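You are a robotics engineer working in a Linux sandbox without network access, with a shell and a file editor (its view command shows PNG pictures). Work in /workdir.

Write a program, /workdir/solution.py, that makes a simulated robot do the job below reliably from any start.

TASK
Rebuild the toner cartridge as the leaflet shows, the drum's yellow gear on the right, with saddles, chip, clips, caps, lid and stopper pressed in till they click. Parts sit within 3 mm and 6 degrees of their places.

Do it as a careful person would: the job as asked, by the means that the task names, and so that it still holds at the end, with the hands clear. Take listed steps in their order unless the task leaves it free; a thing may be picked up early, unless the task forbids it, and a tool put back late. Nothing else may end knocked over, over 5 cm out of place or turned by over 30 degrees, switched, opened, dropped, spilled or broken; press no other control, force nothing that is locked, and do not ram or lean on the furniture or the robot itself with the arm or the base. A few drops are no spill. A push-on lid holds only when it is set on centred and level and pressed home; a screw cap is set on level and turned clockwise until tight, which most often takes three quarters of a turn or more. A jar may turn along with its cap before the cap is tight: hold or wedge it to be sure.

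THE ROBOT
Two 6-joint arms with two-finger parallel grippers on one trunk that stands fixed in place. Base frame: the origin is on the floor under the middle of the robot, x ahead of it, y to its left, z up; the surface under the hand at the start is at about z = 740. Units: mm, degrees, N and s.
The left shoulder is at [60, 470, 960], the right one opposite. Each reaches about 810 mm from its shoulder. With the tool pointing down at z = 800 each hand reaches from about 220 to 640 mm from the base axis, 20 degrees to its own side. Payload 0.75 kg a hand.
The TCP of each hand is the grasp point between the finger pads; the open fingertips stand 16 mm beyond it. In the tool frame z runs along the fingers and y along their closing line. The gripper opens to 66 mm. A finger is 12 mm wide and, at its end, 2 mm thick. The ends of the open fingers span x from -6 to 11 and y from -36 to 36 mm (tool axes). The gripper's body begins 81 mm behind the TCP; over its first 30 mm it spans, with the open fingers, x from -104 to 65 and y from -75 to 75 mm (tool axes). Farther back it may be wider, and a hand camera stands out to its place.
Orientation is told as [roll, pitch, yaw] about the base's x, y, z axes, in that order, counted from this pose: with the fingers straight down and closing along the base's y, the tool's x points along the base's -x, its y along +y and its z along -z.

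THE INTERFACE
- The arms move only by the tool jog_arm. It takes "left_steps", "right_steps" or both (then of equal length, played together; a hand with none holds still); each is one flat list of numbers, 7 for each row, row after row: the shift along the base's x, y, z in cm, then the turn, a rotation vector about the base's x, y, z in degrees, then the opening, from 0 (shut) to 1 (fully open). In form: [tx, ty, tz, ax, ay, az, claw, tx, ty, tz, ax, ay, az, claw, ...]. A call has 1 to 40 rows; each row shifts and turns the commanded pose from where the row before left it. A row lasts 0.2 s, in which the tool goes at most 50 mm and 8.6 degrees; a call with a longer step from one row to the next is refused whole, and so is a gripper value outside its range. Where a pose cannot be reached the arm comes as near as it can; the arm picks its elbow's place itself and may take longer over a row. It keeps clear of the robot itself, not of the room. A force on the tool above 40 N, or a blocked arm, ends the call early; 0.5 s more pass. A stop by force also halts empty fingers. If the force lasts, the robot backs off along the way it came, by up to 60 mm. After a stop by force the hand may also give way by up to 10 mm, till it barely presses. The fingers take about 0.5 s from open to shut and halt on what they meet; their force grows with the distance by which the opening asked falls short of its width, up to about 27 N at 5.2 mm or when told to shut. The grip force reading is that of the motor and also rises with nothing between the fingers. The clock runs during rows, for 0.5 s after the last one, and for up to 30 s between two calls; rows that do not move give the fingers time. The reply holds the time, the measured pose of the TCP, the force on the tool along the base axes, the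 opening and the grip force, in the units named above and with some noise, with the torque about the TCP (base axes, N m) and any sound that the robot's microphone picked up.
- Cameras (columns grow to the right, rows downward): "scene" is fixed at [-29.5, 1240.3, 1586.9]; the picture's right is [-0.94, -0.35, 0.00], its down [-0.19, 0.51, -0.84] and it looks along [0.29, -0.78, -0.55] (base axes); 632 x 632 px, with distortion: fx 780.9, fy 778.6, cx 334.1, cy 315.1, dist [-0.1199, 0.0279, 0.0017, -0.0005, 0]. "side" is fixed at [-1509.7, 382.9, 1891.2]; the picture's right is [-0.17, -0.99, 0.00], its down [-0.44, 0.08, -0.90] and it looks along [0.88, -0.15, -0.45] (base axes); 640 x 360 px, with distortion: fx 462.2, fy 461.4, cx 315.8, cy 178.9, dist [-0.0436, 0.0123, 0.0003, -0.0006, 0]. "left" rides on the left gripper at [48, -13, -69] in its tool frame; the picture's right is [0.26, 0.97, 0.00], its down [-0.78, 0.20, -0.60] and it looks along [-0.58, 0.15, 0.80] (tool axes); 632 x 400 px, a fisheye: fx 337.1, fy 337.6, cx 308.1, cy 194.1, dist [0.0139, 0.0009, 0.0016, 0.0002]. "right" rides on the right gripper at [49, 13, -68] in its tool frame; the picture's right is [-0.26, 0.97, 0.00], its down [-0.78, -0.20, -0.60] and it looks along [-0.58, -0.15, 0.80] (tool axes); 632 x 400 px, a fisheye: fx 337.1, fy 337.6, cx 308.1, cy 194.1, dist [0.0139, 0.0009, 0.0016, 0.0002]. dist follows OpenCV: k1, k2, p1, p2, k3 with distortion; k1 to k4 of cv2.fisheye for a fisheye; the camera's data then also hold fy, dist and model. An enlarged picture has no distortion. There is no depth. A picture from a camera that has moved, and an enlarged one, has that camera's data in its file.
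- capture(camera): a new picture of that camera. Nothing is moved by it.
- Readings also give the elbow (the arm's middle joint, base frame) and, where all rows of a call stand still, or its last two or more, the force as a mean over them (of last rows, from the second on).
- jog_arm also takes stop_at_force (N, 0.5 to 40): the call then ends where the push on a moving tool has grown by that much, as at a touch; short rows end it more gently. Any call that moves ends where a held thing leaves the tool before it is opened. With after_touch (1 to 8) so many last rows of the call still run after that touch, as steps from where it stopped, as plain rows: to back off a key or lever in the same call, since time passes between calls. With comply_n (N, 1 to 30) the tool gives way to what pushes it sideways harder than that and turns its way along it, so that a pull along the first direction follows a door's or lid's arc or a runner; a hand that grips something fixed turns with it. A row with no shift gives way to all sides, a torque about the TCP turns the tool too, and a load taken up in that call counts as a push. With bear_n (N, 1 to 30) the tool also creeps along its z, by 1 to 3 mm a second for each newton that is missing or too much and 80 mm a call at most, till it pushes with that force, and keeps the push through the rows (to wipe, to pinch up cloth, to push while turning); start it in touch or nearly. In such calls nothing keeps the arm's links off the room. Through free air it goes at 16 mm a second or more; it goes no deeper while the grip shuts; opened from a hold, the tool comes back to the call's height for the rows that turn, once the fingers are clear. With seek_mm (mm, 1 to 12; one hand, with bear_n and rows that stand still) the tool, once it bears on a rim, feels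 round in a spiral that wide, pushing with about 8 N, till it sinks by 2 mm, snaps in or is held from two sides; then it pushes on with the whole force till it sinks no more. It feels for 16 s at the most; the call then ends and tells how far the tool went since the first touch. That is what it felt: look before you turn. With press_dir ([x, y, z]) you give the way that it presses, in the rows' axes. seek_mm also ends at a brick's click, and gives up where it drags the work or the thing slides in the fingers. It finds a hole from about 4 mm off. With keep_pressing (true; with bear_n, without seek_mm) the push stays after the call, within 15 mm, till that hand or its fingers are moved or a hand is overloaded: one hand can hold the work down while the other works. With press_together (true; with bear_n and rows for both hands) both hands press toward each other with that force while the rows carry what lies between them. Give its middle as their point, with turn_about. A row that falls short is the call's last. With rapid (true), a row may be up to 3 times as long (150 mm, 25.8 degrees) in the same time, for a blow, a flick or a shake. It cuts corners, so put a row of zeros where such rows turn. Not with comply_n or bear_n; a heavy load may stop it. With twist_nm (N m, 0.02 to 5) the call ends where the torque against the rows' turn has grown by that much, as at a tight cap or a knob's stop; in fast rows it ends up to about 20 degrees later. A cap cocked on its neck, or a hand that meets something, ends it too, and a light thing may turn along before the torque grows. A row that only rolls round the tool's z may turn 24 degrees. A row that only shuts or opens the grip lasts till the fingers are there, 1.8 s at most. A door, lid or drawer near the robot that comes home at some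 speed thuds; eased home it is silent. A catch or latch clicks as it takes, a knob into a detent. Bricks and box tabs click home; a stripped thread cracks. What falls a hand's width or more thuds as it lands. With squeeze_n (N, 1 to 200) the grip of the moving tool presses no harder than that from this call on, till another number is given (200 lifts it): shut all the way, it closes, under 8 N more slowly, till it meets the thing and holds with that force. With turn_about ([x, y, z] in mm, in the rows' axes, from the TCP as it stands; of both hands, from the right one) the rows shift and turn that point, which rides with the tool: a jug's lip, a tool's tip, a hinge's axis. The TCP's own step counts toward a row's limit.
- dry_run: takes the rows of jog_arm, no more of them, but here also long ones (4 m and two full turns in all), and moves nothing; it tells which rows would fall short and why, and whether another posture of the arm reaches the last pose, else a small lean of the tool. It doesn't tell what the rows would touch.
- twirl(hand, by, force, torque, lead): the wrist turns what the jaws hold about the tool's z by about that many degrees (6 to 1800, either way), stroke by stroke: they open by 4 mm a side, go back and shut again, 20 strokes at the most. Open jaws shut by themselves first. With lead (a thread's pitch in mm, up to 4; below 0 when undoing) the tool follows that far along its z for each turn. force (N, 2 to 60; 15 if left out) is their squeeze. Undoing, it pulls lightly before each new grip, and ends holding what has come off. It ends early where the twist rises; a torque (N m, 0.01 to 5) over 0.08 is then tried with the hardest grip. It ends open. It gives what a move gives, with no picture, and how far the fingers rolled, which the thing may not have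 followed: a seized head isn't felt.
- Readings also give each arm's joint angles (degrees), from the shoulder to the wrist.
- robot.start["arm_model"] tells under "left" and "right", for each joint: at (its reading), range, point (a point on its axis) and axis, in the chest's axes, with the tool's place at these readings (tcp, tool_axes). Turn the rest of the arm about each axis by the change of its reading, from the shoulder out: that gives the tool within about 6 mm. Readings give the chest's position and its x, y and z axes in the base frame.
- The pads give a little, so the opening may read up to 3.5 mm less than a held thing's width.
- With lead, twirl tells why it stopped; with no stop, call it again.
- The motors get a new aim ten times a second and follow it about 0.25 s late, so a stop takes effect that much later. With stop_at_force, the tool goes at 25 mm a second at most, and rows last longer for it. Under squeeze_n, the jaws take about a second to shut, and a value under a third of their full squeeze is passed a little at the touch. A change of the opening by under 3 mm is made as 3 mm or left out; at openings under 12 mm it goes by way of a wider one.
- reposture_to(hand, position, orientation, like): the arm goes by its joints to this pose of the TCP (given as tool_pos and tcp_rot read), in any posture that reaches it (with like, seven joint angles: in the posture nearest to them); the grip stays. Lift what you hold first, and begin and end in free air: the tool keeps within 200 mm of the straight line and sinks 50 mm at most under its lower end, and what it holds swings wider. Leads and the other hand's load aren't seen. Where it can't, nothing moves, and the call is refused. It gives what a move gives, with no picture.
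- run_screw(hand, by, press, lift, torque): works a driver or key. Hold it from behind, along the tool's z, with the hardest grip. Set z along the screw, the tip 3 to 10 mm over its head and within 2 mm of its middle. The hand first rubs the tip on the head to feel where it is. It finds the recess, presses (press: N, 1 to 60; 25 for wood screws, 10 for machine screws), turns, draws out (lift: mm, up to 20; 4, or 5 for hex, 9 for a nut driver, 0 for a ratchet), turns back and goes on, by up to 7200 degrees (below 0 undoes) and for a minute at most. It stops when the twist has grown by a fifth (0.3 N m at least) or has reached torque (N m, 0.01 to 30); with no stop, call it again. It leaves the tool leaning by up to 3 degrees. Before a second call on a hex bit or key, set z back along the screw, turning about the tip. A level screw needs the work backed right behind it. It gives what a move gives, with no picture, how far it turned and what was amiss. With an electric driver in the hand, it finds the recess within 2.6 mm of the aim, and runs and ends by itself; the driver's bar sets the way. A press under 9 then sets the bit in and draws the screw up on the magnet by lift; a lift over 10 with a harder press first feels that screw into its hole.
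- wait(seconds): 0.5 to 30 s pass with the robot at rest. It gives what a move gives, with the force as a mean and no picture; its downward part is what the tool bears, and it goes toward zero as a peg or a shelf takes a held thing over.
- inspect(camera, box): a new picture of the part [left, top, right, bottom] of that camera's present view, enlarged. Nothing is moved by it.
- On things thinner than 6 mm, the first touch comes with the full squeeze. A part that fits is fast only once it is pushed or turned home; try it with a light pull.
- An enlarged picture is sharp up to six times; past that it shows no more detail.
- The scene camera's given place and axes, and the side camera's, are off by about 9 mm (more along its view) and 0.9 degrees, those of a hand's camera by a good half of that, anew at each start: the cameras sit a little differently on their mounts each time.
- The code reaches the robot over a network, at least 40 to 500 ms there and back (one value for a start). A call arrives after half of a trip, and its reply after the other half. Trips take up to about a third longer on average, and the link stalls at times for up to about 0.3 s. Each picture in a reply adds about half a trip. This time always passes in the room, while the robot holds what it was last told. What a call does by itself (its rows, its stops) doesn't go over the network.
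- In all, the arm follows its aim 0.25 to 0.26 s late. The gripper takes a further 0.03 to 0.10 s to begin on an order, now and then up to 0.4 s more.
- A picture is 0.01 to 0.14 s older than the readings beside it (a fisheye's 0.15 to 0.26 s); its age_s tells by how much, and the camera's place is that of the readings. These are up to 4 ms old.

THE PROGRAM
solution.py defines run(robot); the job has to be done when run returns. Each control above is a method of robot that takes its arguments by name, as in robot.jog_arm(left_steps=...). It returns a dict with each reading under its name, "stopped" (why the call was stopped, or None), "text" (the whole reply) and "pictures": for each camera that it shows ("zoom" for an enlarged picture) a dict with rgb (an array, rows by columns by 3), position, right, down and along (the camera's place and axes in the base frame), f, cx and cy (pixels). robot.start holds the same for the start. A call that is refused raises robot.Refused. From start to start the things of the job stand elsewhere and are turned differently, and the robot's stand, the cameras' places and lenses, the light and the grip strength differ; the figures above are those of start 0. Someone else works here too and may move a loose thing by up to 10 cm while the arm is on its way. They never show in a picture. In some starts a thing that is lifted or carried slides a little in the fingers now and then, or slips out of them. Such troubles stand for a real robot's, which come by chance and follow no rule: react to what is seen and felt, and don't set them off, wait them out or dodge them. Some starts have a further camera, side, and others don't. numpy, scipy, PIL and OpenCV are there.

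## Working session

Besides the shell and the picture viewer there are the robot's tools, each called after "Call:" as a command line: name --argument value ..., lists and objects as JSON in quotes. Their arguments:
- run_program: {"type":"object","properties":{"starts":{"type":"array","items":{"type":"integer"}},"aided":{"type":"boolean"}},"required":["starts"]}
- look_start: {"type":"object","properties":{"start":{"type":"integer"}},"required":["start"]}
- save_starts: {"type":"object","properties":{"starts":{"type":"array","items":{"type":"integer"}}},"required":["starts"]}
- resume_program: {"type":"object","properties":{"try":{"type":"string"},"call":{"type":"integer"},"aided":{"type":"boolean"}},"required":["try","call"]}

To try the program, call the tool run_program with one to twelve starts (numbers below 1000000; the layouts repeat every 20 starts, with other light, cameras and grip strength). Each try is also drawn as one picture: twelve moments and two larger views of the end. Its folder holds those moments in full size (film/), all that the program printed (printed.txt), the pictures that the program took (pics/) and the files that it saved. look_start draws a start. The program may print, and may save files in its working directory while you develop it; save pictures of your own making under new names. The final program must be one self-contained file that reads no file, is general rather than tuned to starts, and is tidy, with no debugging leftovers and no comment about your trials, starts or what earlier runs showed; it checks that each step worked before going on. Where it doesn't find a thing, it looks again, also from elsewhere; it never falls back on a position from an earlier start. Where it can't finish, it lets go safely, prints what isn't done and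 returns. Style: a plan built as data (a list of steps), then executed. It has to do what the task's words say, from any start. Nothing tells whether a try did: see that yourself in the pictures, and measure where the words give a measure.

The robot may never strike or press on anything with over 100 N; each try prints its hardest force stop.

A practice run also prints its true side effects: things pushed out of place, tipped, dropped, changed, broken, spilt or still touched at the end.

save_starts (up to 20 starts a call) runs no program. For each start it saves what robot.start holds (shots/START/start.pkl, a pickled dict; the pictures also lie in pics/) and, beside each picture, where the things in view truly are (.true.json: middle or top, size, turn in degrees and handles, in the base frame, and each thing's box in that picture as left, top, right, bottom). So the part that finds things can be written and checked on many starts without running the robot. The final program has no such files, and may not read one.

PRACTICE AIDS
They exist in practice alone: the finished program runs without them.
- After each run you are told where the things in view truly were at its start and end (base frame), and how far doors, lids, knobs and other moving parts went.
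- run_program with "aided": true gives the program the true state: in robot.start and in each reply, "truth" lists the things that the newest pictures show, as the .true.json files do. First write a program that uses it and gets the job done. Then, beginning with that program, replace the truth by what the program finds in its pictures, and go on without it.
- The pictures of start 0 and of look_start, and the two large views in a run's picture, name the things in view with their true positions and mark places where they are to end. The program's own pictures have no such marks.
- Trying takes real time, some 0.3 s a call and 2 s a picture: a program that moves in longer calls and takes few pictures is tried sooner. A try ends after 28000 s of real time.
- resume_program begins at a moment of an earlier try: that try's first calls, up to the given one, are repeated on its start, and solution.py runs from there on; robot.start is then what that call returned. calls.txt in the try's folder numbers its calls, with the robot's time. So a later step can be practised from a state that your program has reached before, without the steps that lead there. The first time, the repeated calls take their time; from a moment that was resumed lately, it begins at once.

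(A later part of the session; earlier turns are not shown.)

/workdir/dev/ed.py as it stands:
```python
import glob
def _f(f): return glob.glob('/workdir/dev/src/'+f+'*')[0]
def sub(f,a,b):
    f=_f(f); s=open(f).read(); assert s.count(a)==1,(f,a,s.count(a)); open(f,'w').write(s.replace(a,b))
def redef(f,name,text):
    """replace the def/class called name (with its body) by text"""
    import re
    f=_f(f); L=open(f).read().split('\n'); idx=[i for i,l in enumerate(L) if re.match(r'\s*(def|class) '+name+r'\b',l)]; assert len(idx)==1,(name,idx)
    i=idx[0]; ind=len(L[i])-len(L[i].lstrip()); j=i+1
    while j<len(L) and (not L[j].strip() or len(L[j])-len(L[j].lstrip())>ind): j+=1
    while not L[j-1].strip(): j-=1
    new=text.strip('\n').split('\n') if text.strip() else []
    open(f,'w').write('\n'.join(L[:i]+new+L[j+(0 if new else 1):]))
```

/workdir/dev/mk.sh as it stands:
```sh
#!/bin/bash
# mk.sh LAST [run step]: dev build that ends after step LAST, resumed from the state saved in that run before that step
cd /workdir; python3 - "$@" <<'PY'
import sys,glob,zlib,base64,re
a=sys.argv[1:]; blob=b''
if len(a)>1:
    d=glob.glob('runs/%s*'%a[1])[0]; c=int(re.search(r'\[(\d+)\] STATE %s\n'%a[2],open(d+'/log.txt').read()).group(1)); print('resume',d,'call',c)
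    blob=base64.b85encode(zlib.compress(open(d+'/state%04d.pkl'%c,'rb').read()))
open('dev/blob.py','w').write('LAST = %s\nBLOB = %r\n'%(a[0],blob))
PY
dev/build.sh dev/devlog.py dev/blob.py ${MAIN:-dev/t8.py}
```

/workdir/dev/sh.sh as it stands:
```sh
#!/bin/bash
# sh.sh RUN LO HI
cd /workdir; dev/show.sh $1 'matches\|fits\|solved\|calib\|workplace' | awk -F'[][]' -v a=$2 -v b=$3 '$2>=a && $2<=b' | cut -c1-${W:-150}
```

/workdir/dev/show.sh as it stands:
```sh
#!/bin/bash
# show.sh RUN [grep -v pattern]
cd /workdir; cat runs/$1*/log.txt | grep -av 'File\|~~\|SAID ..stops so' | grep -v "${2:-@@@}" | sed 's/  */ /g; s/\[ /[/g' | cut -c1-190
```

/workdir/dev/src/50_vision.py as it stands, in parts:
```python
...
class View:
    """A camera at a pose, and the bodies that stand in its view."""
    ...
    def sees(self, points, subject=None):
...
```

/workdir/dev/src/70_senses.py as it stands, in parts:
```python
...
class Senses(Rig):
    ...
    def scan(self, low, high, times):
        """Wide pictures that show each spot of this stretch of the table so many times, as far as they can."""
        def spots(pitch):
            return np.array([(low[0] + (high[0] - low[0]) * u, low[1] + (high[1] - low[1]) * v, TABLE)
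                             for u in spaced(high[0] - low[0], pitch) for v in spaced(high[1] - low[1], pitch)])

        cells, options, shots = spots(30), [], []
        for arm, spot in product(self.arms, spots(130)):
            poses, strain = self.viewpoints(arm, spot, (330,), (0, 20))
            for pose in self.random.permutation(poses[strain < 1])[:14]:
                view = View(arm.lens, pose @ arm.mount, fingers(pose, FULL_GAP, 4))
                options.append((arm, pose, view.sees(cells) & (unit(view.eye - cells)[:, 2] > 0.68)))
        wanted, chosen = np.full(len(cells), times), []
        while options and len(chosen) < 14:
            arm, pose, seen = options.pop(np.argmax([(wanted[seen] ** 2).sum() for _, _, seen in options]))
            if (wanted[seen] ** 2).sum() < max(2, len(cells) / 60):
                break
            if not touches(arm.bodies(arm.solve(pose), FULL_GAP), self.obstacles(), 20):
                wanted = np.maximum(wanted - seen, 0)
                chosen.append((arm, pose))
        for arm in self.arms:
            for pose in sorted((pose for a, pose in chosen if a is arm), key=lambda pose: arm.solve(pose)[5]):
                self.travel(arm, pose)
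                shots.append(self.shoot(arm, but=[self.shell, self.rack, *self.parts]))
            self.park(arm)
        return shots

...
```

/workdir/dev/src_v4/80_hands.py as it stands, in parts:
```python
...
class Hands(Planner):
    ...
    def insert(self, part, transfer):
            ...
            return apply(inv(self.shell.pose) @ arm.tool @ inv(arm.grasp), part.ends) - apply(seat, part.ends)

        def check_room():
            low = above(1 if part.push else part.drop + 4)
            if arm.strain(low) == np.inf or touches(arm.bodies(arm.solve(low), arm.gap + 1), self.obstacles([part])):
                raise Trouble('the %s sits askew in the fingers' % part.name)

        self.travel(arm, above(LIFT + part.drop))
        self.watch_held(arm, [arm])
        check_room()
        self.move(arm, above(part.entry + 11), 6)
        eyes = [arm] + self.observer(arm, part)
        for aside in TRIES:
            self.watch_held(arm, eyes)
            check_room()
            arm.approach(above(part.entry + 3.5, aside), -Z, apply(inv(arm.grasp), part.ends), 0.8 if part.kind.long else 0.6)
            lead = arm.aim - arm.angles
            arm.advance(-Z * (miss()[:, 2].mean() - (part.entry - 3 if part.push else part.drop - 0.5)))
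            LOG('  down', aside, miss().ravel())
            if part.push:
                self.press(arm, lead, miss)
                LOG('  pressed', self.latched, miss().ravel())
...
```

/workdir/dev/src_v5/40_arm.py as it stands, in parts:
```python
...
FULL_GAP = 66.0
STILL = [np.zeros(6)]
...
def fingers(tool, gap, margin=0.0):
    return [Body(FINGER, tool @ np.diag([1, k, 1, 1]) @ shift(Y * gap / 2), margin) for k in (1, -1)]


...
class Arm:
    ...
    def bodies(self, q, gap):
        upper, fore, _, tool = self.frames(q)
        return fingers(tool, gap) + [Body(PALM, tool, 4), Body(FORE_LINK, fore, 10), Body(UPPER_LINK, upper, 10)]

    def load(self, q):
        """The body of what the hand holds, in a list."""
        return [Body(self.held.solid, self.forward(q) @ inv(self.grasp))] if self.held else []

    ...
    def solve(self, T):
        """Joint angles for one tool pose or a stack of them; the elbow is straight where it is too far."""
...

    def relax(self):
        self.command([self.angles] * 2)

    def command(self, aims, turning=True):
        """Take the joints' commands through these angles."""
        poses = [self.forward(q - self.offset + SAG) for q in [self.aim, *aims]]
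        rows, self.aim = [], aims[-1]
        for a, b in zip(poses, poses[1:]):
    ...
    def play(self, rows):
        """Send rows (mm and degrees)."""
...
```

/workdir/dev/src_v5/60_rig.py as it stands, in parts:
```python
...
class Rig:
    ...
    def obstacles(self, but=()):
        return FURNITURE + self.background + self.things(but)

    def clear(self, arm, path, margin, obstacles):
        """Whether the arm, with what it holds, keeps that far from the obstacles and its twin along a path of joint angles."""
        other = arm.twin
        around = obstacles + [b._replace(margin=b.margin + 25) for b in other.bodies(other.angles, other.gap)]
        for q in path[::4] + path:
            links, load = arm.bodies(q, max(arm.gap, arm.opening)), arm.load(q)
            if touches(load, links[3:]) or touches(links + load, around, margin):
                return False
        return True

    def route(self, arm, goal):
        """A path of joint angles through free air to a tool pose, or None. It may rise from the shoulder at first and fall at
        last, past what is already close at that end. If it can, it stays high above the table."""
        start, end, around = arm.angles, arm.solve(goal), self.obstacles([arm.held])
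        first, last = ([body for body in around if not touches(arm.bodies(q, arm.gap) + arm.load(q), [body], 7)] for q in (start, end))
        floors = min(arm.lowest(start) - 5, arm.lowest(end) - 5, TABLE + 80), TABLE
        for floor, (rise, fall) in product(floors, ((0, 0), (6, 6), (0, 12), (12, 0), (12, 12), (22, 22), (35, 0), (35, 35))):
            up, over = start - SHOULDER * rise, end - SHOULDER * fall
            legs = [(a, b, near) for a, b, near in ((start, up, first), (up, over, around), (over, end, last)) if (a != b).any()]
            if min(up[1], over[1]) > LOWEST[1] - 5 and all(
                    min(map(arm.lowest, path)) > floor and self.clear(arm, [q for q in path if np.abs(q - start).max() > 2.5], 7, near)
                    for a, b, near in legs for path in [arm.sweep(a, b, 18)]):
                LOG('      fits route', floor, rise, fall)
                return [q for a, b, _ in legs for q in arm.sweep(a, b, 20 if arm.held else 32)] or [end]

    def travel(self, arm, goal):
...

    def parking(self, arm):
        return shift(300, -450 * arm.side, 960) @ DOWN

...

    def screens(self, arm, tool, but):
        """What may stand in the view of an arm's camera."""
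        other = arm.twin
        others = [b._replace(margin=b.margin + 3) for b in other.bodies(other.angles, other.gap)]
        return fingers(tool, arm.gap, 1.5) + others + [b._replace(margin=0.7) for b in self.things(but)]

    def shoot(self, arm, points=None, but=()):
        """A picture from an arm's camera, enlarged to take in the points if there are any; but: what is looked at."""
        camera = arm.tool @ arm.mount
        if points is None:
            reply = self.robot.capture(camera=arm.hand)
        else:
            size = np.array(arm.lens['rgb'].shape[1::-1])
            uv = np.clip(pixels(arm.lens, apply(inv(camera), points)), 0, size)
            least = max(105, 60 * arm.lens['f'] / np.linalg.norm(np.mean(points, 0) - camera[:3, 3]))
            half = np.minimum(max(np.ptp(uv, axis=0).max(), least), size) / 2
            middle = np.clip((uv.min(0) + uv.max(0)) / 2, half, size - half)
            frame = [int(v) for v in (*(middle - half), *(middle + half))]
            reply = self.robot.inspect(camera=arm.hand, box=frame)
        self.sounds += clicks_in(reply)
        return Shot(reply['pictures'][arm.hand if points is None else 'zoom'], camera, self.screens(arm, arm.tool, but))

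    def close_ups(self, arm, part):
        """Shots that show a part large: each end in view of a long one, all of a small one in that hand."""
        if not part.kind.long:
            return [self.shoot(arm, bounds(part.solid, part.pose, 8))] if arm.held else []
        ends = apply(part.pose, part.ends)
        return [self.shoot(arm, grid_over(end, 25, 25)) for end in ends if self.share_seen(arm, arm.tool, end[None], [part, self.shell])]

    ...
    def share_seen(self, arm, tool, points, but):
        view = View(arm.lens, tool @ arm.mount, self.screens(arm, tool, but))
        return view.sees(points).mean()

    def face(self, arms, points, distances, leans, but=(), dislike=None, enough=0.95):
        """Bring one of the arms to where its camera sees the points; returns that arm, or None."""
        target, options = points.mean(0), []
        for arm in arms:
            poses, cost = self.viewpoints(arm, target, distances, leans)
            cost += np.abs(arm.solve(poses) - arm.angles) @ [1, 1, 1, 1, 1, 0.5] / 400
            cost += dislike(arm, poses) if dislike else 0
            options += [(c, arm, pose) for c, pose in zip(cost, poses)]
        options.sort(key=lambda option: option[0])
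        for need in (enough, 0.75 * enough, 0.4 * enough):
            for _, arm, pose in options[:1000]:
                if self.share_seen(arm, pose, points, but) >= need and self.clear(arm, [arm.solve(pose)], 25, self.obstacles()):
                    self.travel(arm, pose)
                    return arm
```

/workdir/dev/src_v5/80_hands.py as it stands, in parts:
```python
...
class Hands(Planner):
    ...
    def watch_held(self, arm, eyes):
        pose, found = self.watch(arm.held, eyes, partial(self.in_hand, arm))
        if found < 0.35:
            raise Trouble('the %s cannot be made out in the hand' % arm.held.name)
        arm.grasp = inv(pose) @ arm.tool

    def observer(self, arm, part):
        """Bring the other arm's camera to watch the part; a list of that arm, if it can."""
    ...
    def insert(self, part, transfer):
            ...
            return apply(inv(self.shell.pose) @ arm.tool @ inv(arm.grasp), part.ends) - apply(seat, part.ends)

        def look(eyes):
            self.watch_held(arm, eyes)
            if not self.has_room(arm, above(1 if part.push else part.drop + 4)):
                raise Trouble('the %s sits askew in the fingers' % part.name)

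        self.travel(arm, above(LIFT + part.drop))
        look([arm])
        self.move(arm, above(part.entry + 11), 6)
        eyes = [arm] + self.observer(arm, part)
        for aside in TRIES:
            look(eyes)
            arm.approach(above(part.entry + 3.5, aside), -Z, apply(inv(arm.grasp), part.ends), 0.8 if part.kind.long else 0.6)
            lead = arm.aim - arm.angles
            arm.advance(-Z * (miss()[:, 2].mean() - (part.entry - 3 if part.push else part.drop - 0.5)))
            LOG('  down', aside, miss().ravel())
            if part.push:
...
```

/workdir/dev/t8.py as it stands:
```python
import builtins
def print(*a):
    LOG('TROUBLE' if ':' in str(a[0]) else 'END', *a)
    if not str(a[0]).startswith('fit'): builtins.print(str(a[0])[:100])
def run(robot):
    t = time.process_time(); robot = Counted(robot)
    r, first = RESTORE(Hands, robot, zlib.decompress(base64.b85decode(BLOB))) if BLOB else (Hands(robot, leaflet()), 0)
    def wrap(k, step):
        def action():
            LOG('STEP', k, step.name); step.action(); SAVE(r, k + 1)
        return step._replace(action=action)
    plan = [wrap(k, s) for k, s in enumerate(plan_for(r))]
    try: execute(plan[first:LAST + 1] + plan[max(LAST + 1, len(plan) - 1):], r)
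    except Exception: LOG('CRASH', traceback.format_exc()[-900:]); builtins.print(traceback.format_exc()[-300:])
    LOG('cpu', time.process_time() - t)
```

View /workdir/dev/m.png

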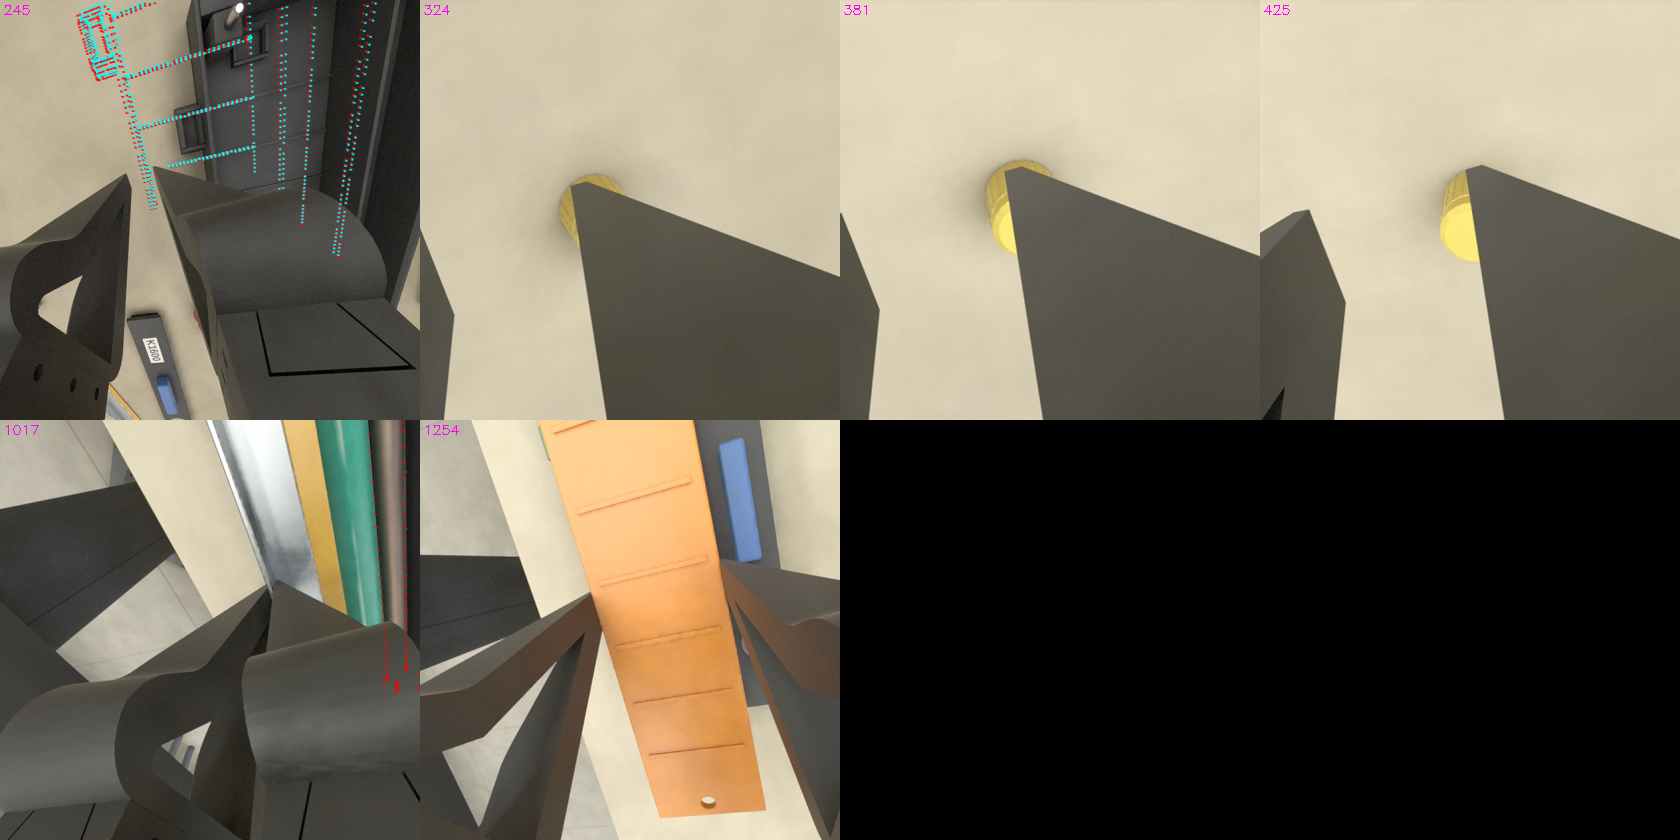

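```bash
cd /workdir; export OMP_NUM_THREADS=1 OPENBLAS_NUM_THREADS=1; python3 - <<'E'
import sys,glob,json
from PIL import Image,ImageDraw
d='/workdir/runs/043_start61'
calls=[int(l.split()[0]) for l in open(d+'/calls.txt') if l.split()[-1] in('inspect','capture')]
pics=sorted((p for p in glob.glob(d+'/pics/*.png') if int(p.split('/')[-1].split('_')[0])>0),key=lambda p:int(p.split('/')[-1].split('_')[0]))
calls=calls[len(calls)-len(pics):]
S=[(c,p) for c,p in zip(calls,pics) if c in(251,270,271,288,289,294,313,314,333,356,377,382)]; n=4;k=400
W=Image.new('RGB',(k*n,k*-(-len(S)//n)))
for i,(c,p) in enumerate(S):
    im=Image.open(p).convert('RGB').point(lambda v:255*(v/255)**.75); im.thumbnail((k,k)); ImageDraw.Draw(im).text((3,3),str(c),(255,0,255)); W.paste(im,(i%n*k,i//n*k)); print(c,p)
W.save('/workdir/dev/m.png')
E
grep -a "workplace\|background" runs/043_start61/log.txt | head -5
```

```text
251 /workdir/runs/043_start61/pics/297_zoom.png
270 /workdir/runs/043_start61/pics/318_right.png
271 /workdir/runs/043_start61/pics/319_zoom.png
288 /workdir/runs/043_start61/pics/337_right.png
289 /workdir/runs/043_start61/pics/338_zoom.png
294 /workdir/runs/043_start61/pics/343_zoom.png
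313 /workdir/runs/043_start61/pics/363_right.png
314 /workdir/runs/043_start61/pics/364_zoom.png
333 /workdir/runs/043_start61/pics/385_zoom.png
356 /workdir/runs/043_start61/pics/409_zoom.png
377 /workdir/runs/043_start61/pics/431_zoom.png
382 /workdir/runs/043_start61/pics/437_zoom.png
[124] background {-200: 690, -140: 670, -80: 670, -20: 650, 40: 650, 100: 630, 160: 630, 220: 630}
[143] workplace [513.5   -5.99 740.  ] [400.   0. 740.]
[382] workplace [560.34 -70.17 740.  ] [400.   0. 740.]
[449] workplace [400.14   1.95 740.  ] [400.14   1.95 740.  ]
[486] workplace [401.35   4.84 740.  ] [401.35   4.84 740.  ]
```

View /workdir/dev/m.png

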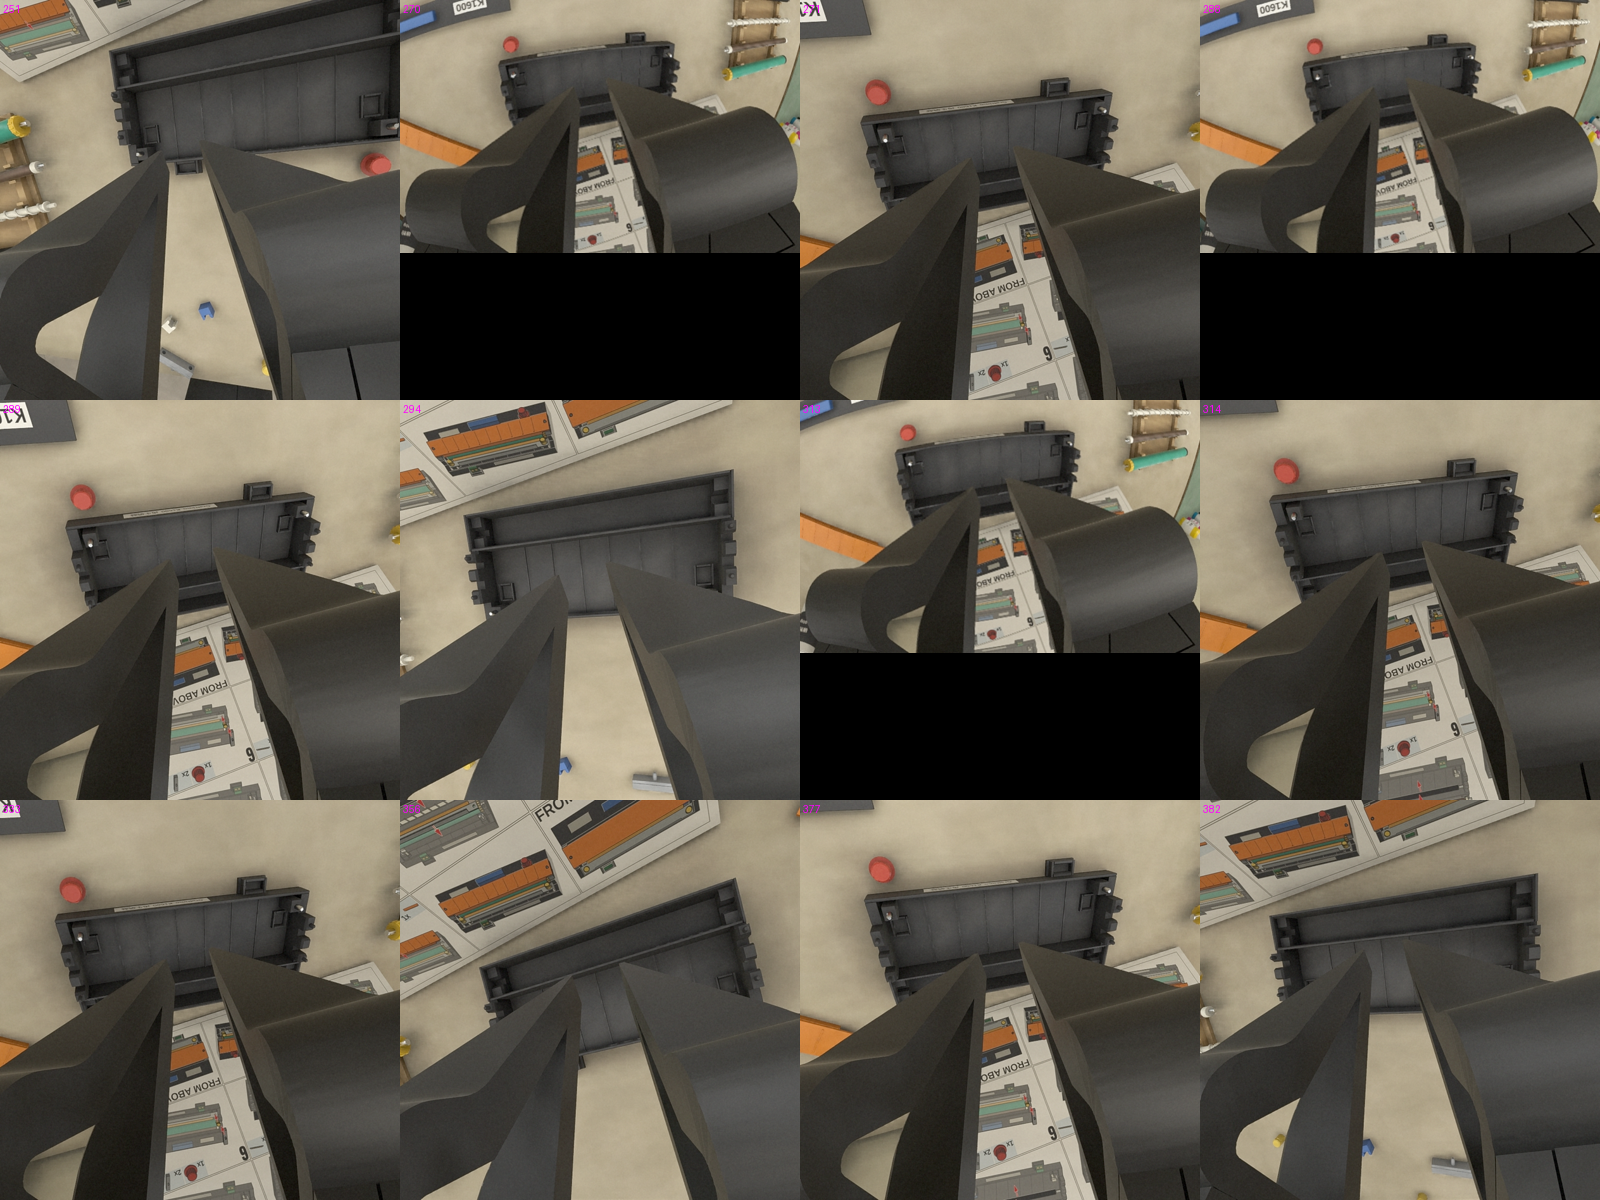

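```bash
cd /workdir; export OMP_NUM_THREADS=1 OPENBLAS_NUM_THREADS=1; python3 - <<'E'
exec(open('/workdir/dev/ed.py').read())
import re,glob
redef('80','grip','')
f=glob.glob('/workdir/dev/src/80*')[0]; s=open(f).read(); s=re.sub(r'self\.grip\(arm, ','arm.grip(',s); open(f,'w').write(s)
sub('40',"""    def relax(self):
        self.command([self.angles] * 2)
""","""    def relax(self):
        self.command([self.angles] * 2)

    def grip(self, opening):
        self.opening = opening
        self.play(STILL * 3)
""")
sub('60',"""    def parking(self, arm):""","""    def look_from(self, arm, goal):
        \"\"\"Take an empty hand to a viewpoint, and its fingers out of the view.\"\"\"
        self.travel(arm, goal)
        if arm.opening < FULL_GAP:
            arm.grip(FULL_GAP)

    def parking(self, arm):""")
sub('60',"def screens(self, arm, tool, but):","def screens(self, arm, tool, gap, but):")
sub('60',"return fingers(tool, arm.gap, 1.5) + others","return fingers(tool, gap, 1.5) + others")
sub('60',"self.screens(arm, arm.tool, but))","self.screens(arm, arm.tool, arm.gap, but))")
sub('60',"self.share_seen(arm, arm.tool, end[None], [part, self.shell])]","self.share_seen(arm, arm.tool, arm.gap, end[None], [part, self.shell])]")
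redef('60','share_seen','''    def share_seen(self, arm, tool, gap, points, but):
        return View(arm.lens, tool @ arm.mount, self.screens(arm, tool, gap, but)).sees(points).mean()
''')
sub('60',"""self.share_seen(arm, pose, points, but) >= need and self.clear(arm, [arm.solve(pose)], 25, self.obstacles()):
                    self.travel(arm, pose)""","""self.share_seen(arm, pose, FULL_GAP, points, but) >= need and self.clear(arm, [arm.solve(pose)], 25, self.obstacles(), FULL_GAP):
                    self.look_from(arm, pose)""")
sub('60',"def clear(self, arm, path, margin, obstacles):","def clear(self, arm, path, margin, obstacles, gap):")
sub('60',"arm.bodies(q, max(arm.gap, arm.opening)), arm.load(q)","arm.bodies(q, gap), arm.load(q)")
sub('60',"""        start, end, around = arm.angles, arm.solve(goal), self.obstacles([arm.held])
""","""        start, end, around, gap = arm.angles, arm.solve(goal), self.obstacles([arm.held]), max(arm.gap, arm.opening)
""")
sub('60',"> 2.5], 7, near)","> 2.5], 7, near, gap)")
sub('70',"""                self.travel(arm, pose)
                shots.append""","""                self.look_from(arm, pose)
                shots.append""")
sub('80',"""        look([arm])
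        self.move""","""        try:
            self.watch_held(arm, [arm])
        except Trouble:
            self.watch_held(arm, [arm] + self.observer(arm, part))
        check_room()
        self.move""")
sub('80',"""        def look(eyes):
            self.watch_held(arm, eyes)
            if not""","""        def check_room():
            if not""")
sub('80',"""            look(eyes)
""","""            self.watch_held(arm, eyes)
            check_room()
""")
E
grep -n "self.clear\|\.grip(" dev/src/*; W=150 dev/sh.sh 043_start57 849 870 | grep -v "close in\|approach"; W=150 dev/sh.sh 043_start59 360 381 | grep -v "close in\|approach"; W=150 dev/sh.sh 043_start62 515 543 | grep -v "close in\|approach"
```

```text
dev/src/60_rig.py:67:                    min(map(arm.lowest, path)) > floor and self.clear(arm, [q for q in path if np.abs(q - start).max() > 2.5], 7, near, gap)
dev/src/60_rig.py:85:            arm.grip(FULL_GAP)
dev/src/60_rig.py:150:                if self.share_seen(arm, pose, FULL_GAP, points, but) >= need and self.clear(arm, [arm.solve(pose)], 25, self.obstacles(), FULL_GAP):
dev/src/80_hands.py:57:        arm.grip(0)
dev/src/80_hands.py:65:        arm.grip(self.room(part, arm.tool, width))
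dev/src/80_hands.py:335:            arm.grip(arm.opening)
[849] find shell 0.62 [-0.41 -0.43 0.17 0.54 0.21 0.33]
[849] STATE 14
[849] STEP 14 fit the clip
[849] plan clip 0.5 L(293,225,up2)0°w13=0.3 L(356,149,up2)0°w13=0.2
[853] last look clip 1.3 [-0.33 0.08 1.37 -0.03 -0.05 1.38]
[853] take clip left 25 [-0.3 0.14 1.37 -0.03 -0.05 1.38]
[857] gripped 11.8 13 [-0.07 2.21 -0.4 0.23 0.07 0.52]
[859] in hand clip 0.94 [0.63 -1.12 3.47 -0.58 -21.85 -0.08] 11.8 True
[863] shell [1.73 -0.15 -0.09 0.01 -0.05 0.02]
[863] in hand clip 0.92 [-0.1 -0.13 0.2 -0.01 -0.84 -0.08] 11.8 True
[863] joint 0.71 0.94 [1.69 -0.16 -0.05 0.02 -0.09 -0.13]
[866] observer True
[869] shell [-0.19 -0.06 -0.01 0.02 0.09 0.11] [-0.76 0.86 1.05 0.04 -0.16 -0.26]
[869] in hand clip 0.68 [1.18 -0.41 -3.1 -0.32 0.59 -0.2 ] 11.8 True
[869] joint 0.64 0.86 [-0.14 0.05 -0.27 -0.04 0.1 0.1 ]
[869] TROUBLE fit the clip: the clip sits askew in the fingers
[363] last look white saddle 0.85 [1.24 -2.13 -1.78 -0.05 0.02 -0.55]
[363] take white saddle right 26 [1.05 -2.11 -1.77 -0.05 0.02 -0.55]
[368] gripped 13.0 14 [0.9 0.24 -0. -0.04 0.03 -0.2 ]
[370] in hand white saddle 0.89 [-0.92 -0.16 0.7 1.27 0.62 -1.61] 13.0 True
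[374] shell [0.59 -1.9 -0.63 -0.15 0.05 -0.08]
[374] in hand white saddle 0.91 [0.2 0.06 -0.26 -0.1 -0.04 -0.21] 13.0 True
[374] joint 0.73 0.84 [0.59 -1.8 -0.75 -0.25 -0.03 -0.13]
[377] observer True
[380] shell [0.48 0.2 0.13 -0.01 -0.05 0.06] [0.05 0.4 0.28 0.14 -0.07 0.39]
[380] in hand white saddle 0.89 [-0.18 -0.1 0.33 0.29 -0.11 0.35] 13.0 True
[380] joint 0.74 0.84 [0.54 0.15 0.18 -0.02 -0.08 0.08]
[380] TROUBLE fit the white saddle: the white saddle sits askew in the fingers
[516] shell [-0.35 -0.22 0.03 -0.06 0.12 0.08] [0.02 -0.61 -1.45 -0.12 0.09 -0.04]
[516] in hand drum 0.79 [-0.11 -0.13 -0.06 -0.51 0.02 0.19] 22.8 True
[516] joint 0.7 0.84 [-0.14 -0.5 -0.11 -0.11 0.17 -0.01]
[516] rests [0.57 -0.48 4.24 0.56 -0.19 5.44]
[524] shell [-0.07 0.29 0.26 0.02 0. 0.02] [0.25 -0.1 -1.05 -0.05 -0. -0.02]
[524] joint 0.72 0.88 [0.44 -0.52 -0.17 -0.04 0.02 -0.01]
[524] seated 0.88 [0.66 0.07 -0.53 0.66 0.27 -0.03]
[526] find shell 0.65 [-0.72 0.52 0.59 -0.06 0.45 -0.02]
[526] STATE 8
[526] STEP 8 fit the auger
[526] plan auger 3.65 L(491,179,up2)22°w14=0.5 L(439,-90,up2)23°w14=3.2
[531] last look auger 0.88 [-2.18 -0.68 -0.48 -0. -0.01 -0.03]
[531] take auger left 26 [-2.17 -0.68 -0.48 -0. -0.01 -0.03]
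[537] gripped 12.4 14 [1.99 -1.01 0.46 0.17 -0.18 -0.16]
[539] in hand auger 0.81 [-3.63 0.17 -1.59 0.01 -0.19 -0.02] 12.4 True
[542] shell [0.5 -0.14 0.71 0.01 0.13 -0.16]
[542] in hand auger 0.88 [-3.23 -0.07 -1.94 -0.04 -0.01 -0.09] 12.4 True
[542] joint 0.79 0.86 [0.5 -0.18 0.8 0.02 0.2 -0.15]
[542] TROUBLE fit the auger: the auger sits askew in the fingers
```

```bash
cd /workdir; export OMP_NUM_THREADS=1 OPENBLAS_NUM_THREADS=1; dev/mk.sh 17; python3 dev/smoke.py x; (python3 dev/plansim.py 18 3 > dev/ps1.txt 2>&1 &  python3 dev/plansim.py 10 17 > dev/ps2.txt 2>&1; wait); cut -c1-170 dev/ps1.txt dev/ps2.txt | grep -v "roller\|drum\|lid\|wiper"
```

```text
2015 solution.py
== 18 292 [568.67 -11.15 740.  ] [379.   0. 740.]
plan chip 5.44 R(451,-86,up1)45°w20=2.0 R(440,-195,up2)45°w20=1.4 R(440,-195,up2)0°w20=0.2 R(448,-69,up2)0°w20=0.4
plan white saddle 6.14 L(325,139,up0)0°w14=0.1 L(337,186,up0)0°w14=0.2 L(337,186,up0)45°w14=1.9 L(406,-108,up2)45°w14=2.5
plan blue saddle 7.78 L(465,120,up0)0°w14=0.1 L(382,186,up0)0°w14=0.1 R(382,186,up0)45°w14=3.6 R(406,108,up2)45°w14=2.5
plan cap 5.34 L(347,76,up0)0°w52=0.1 L(338,249,up0)0°w52=0.3 L(338,249,up0)38°w52=1.3 L(387,-127,up2)52°w52=2.1
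plan cap 5.57 R(386,-6,up0)0°w52=0.3 R(385,-236,up0)0°w52=0.3 R(385,-236,up0)38°w52=1.3 R(387,127,up2)52°w52=2.1
plan clip 2.1 R(333,-100,up2)0°w13=0.1 R(365,-300,up2)0°w13=0.3 R(365,-300,up2)0°w13=0.3 R(427,-112,up2)0°w13=0.1
plan clip 4.11 R(431,-134,up2)0°w13=0.1 R(425,-165,up2)0°w13=0.2 R(425,-165,up2)38°w13=0.9 R(427,112,up2)38°w13=1.4
drag 1.7982249
plan chip 0.41 R(440,-195,up2)0°w20=0.1 R(448,-69,up2)0°w20=0.4
plan white saddle 6.23 L(337,186,up0)0°w14=0.1 L(314,174,up0)0°w14=0.2 L(314,174,up0)45°w14=2.0 L(406,-108,up2)45°w14=2.5
plan white saddle 4.31 L(314,174,up0)45°w14=1.8 L(406,-108,up2)45°w14=2.5
plan blue saddle 6.97 L(382,186,up0)15°w14=0.2 L(485,52,up0)15°w14=0.4 R(485,52,up0)45°w14=2.4 R(406,108,up2)45°w14=2.5
plan blue saddle 4.79 R(485,52,up0)45°w14=2.3 R(406,108,up2)45°w14=2.5
plan auger 0.7 L(461,303,up2)0°w14=0.1 L(339,0,up2)0°w14=0.7
plan stopper 0.44 R(324,-189,up2)15°w16=0.1 R(340,85,up2)15°w16=0.3
plan cap 3.74 L(338,249,up0)45°w52=1.2 L(387,-127,up2)45°w52=2.5
plan cap 3.43 R(385,-236,up0)45°w52=1.7 R(387,127,up2)45°w52=1.7
plan clip 0.5 R(365,-300,up2)0°w13=0.3 R(427,-112,up2)0°w13=0.2
plan clip 2.48 R(425,-165,up2)38°w13=0.8 R(427,112,up2)38°w13=1.7
plan cover 0.47 R(626,-325,up2)15°w48=0.3 R(387,0,up2)15°w48=0.2
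time 46.6261510848999
== 3 294 [540.39   5.49 740.  ] [419.   0. 740.]
plan chip 2.07 L(389,31,up2)0°w20=0.0 L(322,-15,up2)0°w20=0.1 L(322,-15,up2)0°w20=0.1 L(349,69,up2)0°w20=0.4
plan white saddle 6.14 R(356,13,up0)7°w14=0.1 R(315,-72,up0)7°w14=0.2 R(315,-72,up0)45°w14=1.9 R(391,108,up2)45°w14=2.5
plan blue saddle 5.15 L(428,136,up2)0°w14=0.0 L(412,180,up2)0°w14=0.2 L(412,180,up2)38°w14=0.9 L(391,-108,up2)38°w14=2.6
plan cap 5.06 R(372,-98,up0)0°w52=0.1 R(387,-176,up0)0°w52=0.1 R(387,-176,up0)38°w52=1.1 R(410,-127,up2)52°w52=2.3
plan clip 2.48 L(403,-63,up2)23°w13=0.3 L(352,195,up2)22°w13=0.4 L(352,195,up2)0°w13=0.2 L(370,112,up2)0°w13=0.1
plan clip 1.85 R(419,-99,up2)0°w13=0.1 R(322,-120,up2)0°w13=0.1 R(322,-120,up2)0°w13=0.1 R(370,-112,up2)0°w13=0.1
drag 0.5690261
plan chip 0.4 L(322,-15,up2)0°w20=0.1 L(349,69,up2)0°w20=0.4
plan white saddle 6.21 R(315,-72,up0)0°w14=0.1 R(315,-192,up0)0°w14=0.3 R(315,-192,up0)45°w14=1.9 R(391,108,up2)45°w14=2.5
plan white saddle 4.18 R(315,-192,up0)45°w14=1.7 R(391,108,up2)45°w14=2.5
plan blue saddle 3.31 L(412,180,up2)38°w14=0.7 L(391,-108,up2)38°w14=2.6
plan auger 1.31 L(510,309,up2)8°w14=0.3 L(458,0,up2)8°w14=1.1
plan stopper 0.1 R(442,-266,up2)0°w16=0.1 R(457,-85,up2)0°w16=0.1
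plan cap 5.14 L(321,122,up0)0°w52=0.1 L(419,172,up0)0°w52=0.1 L(419,172,up0)38°w52=1.2 L(410,127,up2)52°w52=2.3
plan cap 3.38 L(419,172,up0)38°w52=1.1 L(410,127,up2)52°w52=2.3
plan cap 3.33 R(387,-176,up0)38°w52=1.0 R(410,-127,up2)52°w52=2.3
plan clip 0.5 L(352,195,up2)0°w13=0.2 L(370,112,up2)0°w13=0.2
plan clip 0.5 R(322,-120,up2)0°w13=0.2 R(370,-112,up2)0°w13=0.2
plan cover 5.54 R(693,-427,up2)23°w48=3.3 R(410,0,up2)23°w48=2.2
time 46.17121648788452
== 10 244 [502.01  48.75 740.  ] [367.   0. 740.]
plan chip 7.5 L(359,33,up1)0°w20=0.2 L(261,-25,up1)0°w20=0.4 R(261,-25,up1)45°w20=1.9 R(302,-195,up2)45°w20=1.3 R(302,-195,up2)0°w20=0.3 R(436,-69,up2)0°w20=0.4
plan stopper 2.28 R(389,-138,up2)0°w16=0.1 R(377,-180,up2)0°w16=0.2 R(377,-180,up2)15°w16=0.3 R(328,85,up2)15°w16=0.2
plan cap 3.25 R(325,97,up2)22°w12=0.4 R(272,-195,up2)22°w12=0.6 R(272,-195,up2)0°w52=0.5 R(375,-127,up2)0°w52=0.2
plan cap 3.19 L(335,-88,up2)22°w12=0.4 L(362,195,up2)22°w12=0.6 L(362,195,up2)0°w52=0.4 L(375,127,up2)0°w52=0.2
plan clip 2.06 R(361,-17,up2)0°w13=0.1 R(527,-165,up2)0°w13=0.2 R(527,-165,up2)0°w13=0.2 R(415,-112,up2)0°w13=0.1
plan clip 2.17 R(299,-115,up2)0°w13=0.1 R(272,-90,up2)0°w13=0.2 L(272,-90,up2)15°w13=0.3 L(415,112,up2)15°w13=0.2
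drag 0.4407456
plan chip 7.65 R(261,-25,up1)8°w20=0.3 R(477,-79,up1)8°w20=0.4 R(477,-79,up1)45°w20=2.0 R(317,-240,up2)45°w20=1.3 R(317,-240,up2)0°w20=0.3 R(436,-69,up2)0°w20=0.4
plan chip 5.33 R(477,-79,up1)45°w20=1.9 R(482,-90,up2)45°w20=1.4 R(482,-90,up2)0°w20=0.2 R(436,-69,up2)0°w20=0.4
plan chip 0.51 R(482,-90,up2)0°w20=0.2 R(436,-69,up2)0°w20=0.4
plan white saddle 5.56 L(462,214,up0)38°w14=1.2 L(394,-108,up2)52°w14=4.3
plan blue saddle 5.99 L(497,223,up2)22°w14=0.4 L(467,0,up2)22°w14=0.5 R(467,0,up2)38°w14=1.1 R(394,108,up2)38°w14=2.6
plan blue saddle 3.48 R(467,0,up2)38°w14=0.9 R(394,108,up2)38°w14=2.6
plan auger 0.7 L(490,392,up2)0°w14=0.1 L(327,0,up2)0°w14=0.7
plan stopper 0.36 R(377,-180,up2)15°w16=0.1 R(328,85,up2)15°w16=0.2
plan cap 0.5 R(272,-195,up2)0°w52=0.3 R(375,-127,up2)0°w52=0.2
plan cap 0.5 L(362,195,up2)0°w52=0.2 L(375,127,up2)0°w52=0.2
plan clip 0.51 R(527,-165,up2)0°w13=0.3 R(415,-112,up2)0°w13=0.2
plan clip 0.69 L(272,-90,up2)15°w13=0.3 L(415,112,up2)15°w13=0.4
plan cover 0.57 R(663,-308,up2)23°w48=0.2 R(375,0,up2)23°w48=0.3
time 55.925599336624146
== 17 265.0 [507.4  72.  740. ] [405.  40. 740.]
plan chip 2.17 L(398,73,up2)0°w20=0.0 L(368,225,up2)0°w20=0.1 L(368,225,up2)0°w20=0.2 L(335,109,up2)0°w20=0.4
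plan blue saddle 6.43 L(355,70,up0)0°w14=0.1 L(413,247,up0)0°w14=0.3 L(413,247,up0)45°w14=1.9 L(377,-68,up2)45°w14=2.7
plan clip 2.42 L(407,-47,up2)22°w13=0.2 L(293,225,up2)22°w13=0.4 L(293,225,up2)0°w13=0.3 L(356,152,up2)0°w13=0.1
plan clip 2.15 R(404,18,up2)15°w13=0.1 R(308,-165,up2)15°w13=0.3 R(308,-165,up2)0°w13=0.2 R(356,-72,up2)0°w13=0.1
drag 0.007347578
plan chip 0.4 L(368,225,up2)0°w20=0.1 L(335,109,up2)0°w20=0.4
plan white saddle 6.28 L(310,172,up0)0°w14=0.1 L(310,171,up0)0°w14=0.1 L(310,171,up0)52°w14=2.0 L(377,148,up2)38°w14=2.6
plan white saddle 4.61 L(310,171,up0)52°w14=2.0 L(377,148,up2)38°w14=2.6
plan blue saddle 6.25 L(413,247,up0)0°w14=0.1 L(391,222,up0)0°w14=0.2 L(391,222,up0)45°w14=1.8 L(377,-68,up2)45°w14=2.7
plan blue saddle 4.33 L(391,222,up0)45°w14=1.7 L(377,-68,up2)45°w14=2.7
plan auger 0.76 L(477,394,up2)8°w14=0.1 L(444,40,up2)8°w14=0.7
plan stopper 0.14 R(323,-79,up2)7°w16=0.1 R(443,-45,up2)7°w16=0.1
plan cap 5.14 L(285,90,up0)0°w52=0.1 L(388,221,up0)0°w52=0.2 L(388,221,up0)38°w52=1.1 L(396,167,up2)52°w52=2.3
plan cap 3.32 L(388,221,up0)38°w52=1.0 L(396,167,up2)52°w52=2.3
plan cap 5.3 R(271,15,up0)0°w52=0.1 R(375,-127,up0)0°w52=0.2 R(375,-127,up0)38°w52=1.2 R(396,-87,up2)52°w52=2.4
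plan cap 3.48 R(375,-127,up0)38°w52=1.1 R(396,-87,up2)52°w52=2.4
plan clip 0.5 L(293,225,up2)0°w13=0.3 L(356,152,up2)0°w13=0.2
plan clip 0.5 R(308,-165,up2)0°w13=0.2 R(356,-72,up2)0°w13=0.2
plan cover 1.31 R(636,-259,up2)23°w48=0.8 R(396,40,up2)23°w48=0.5
time 47.80663514137268
```

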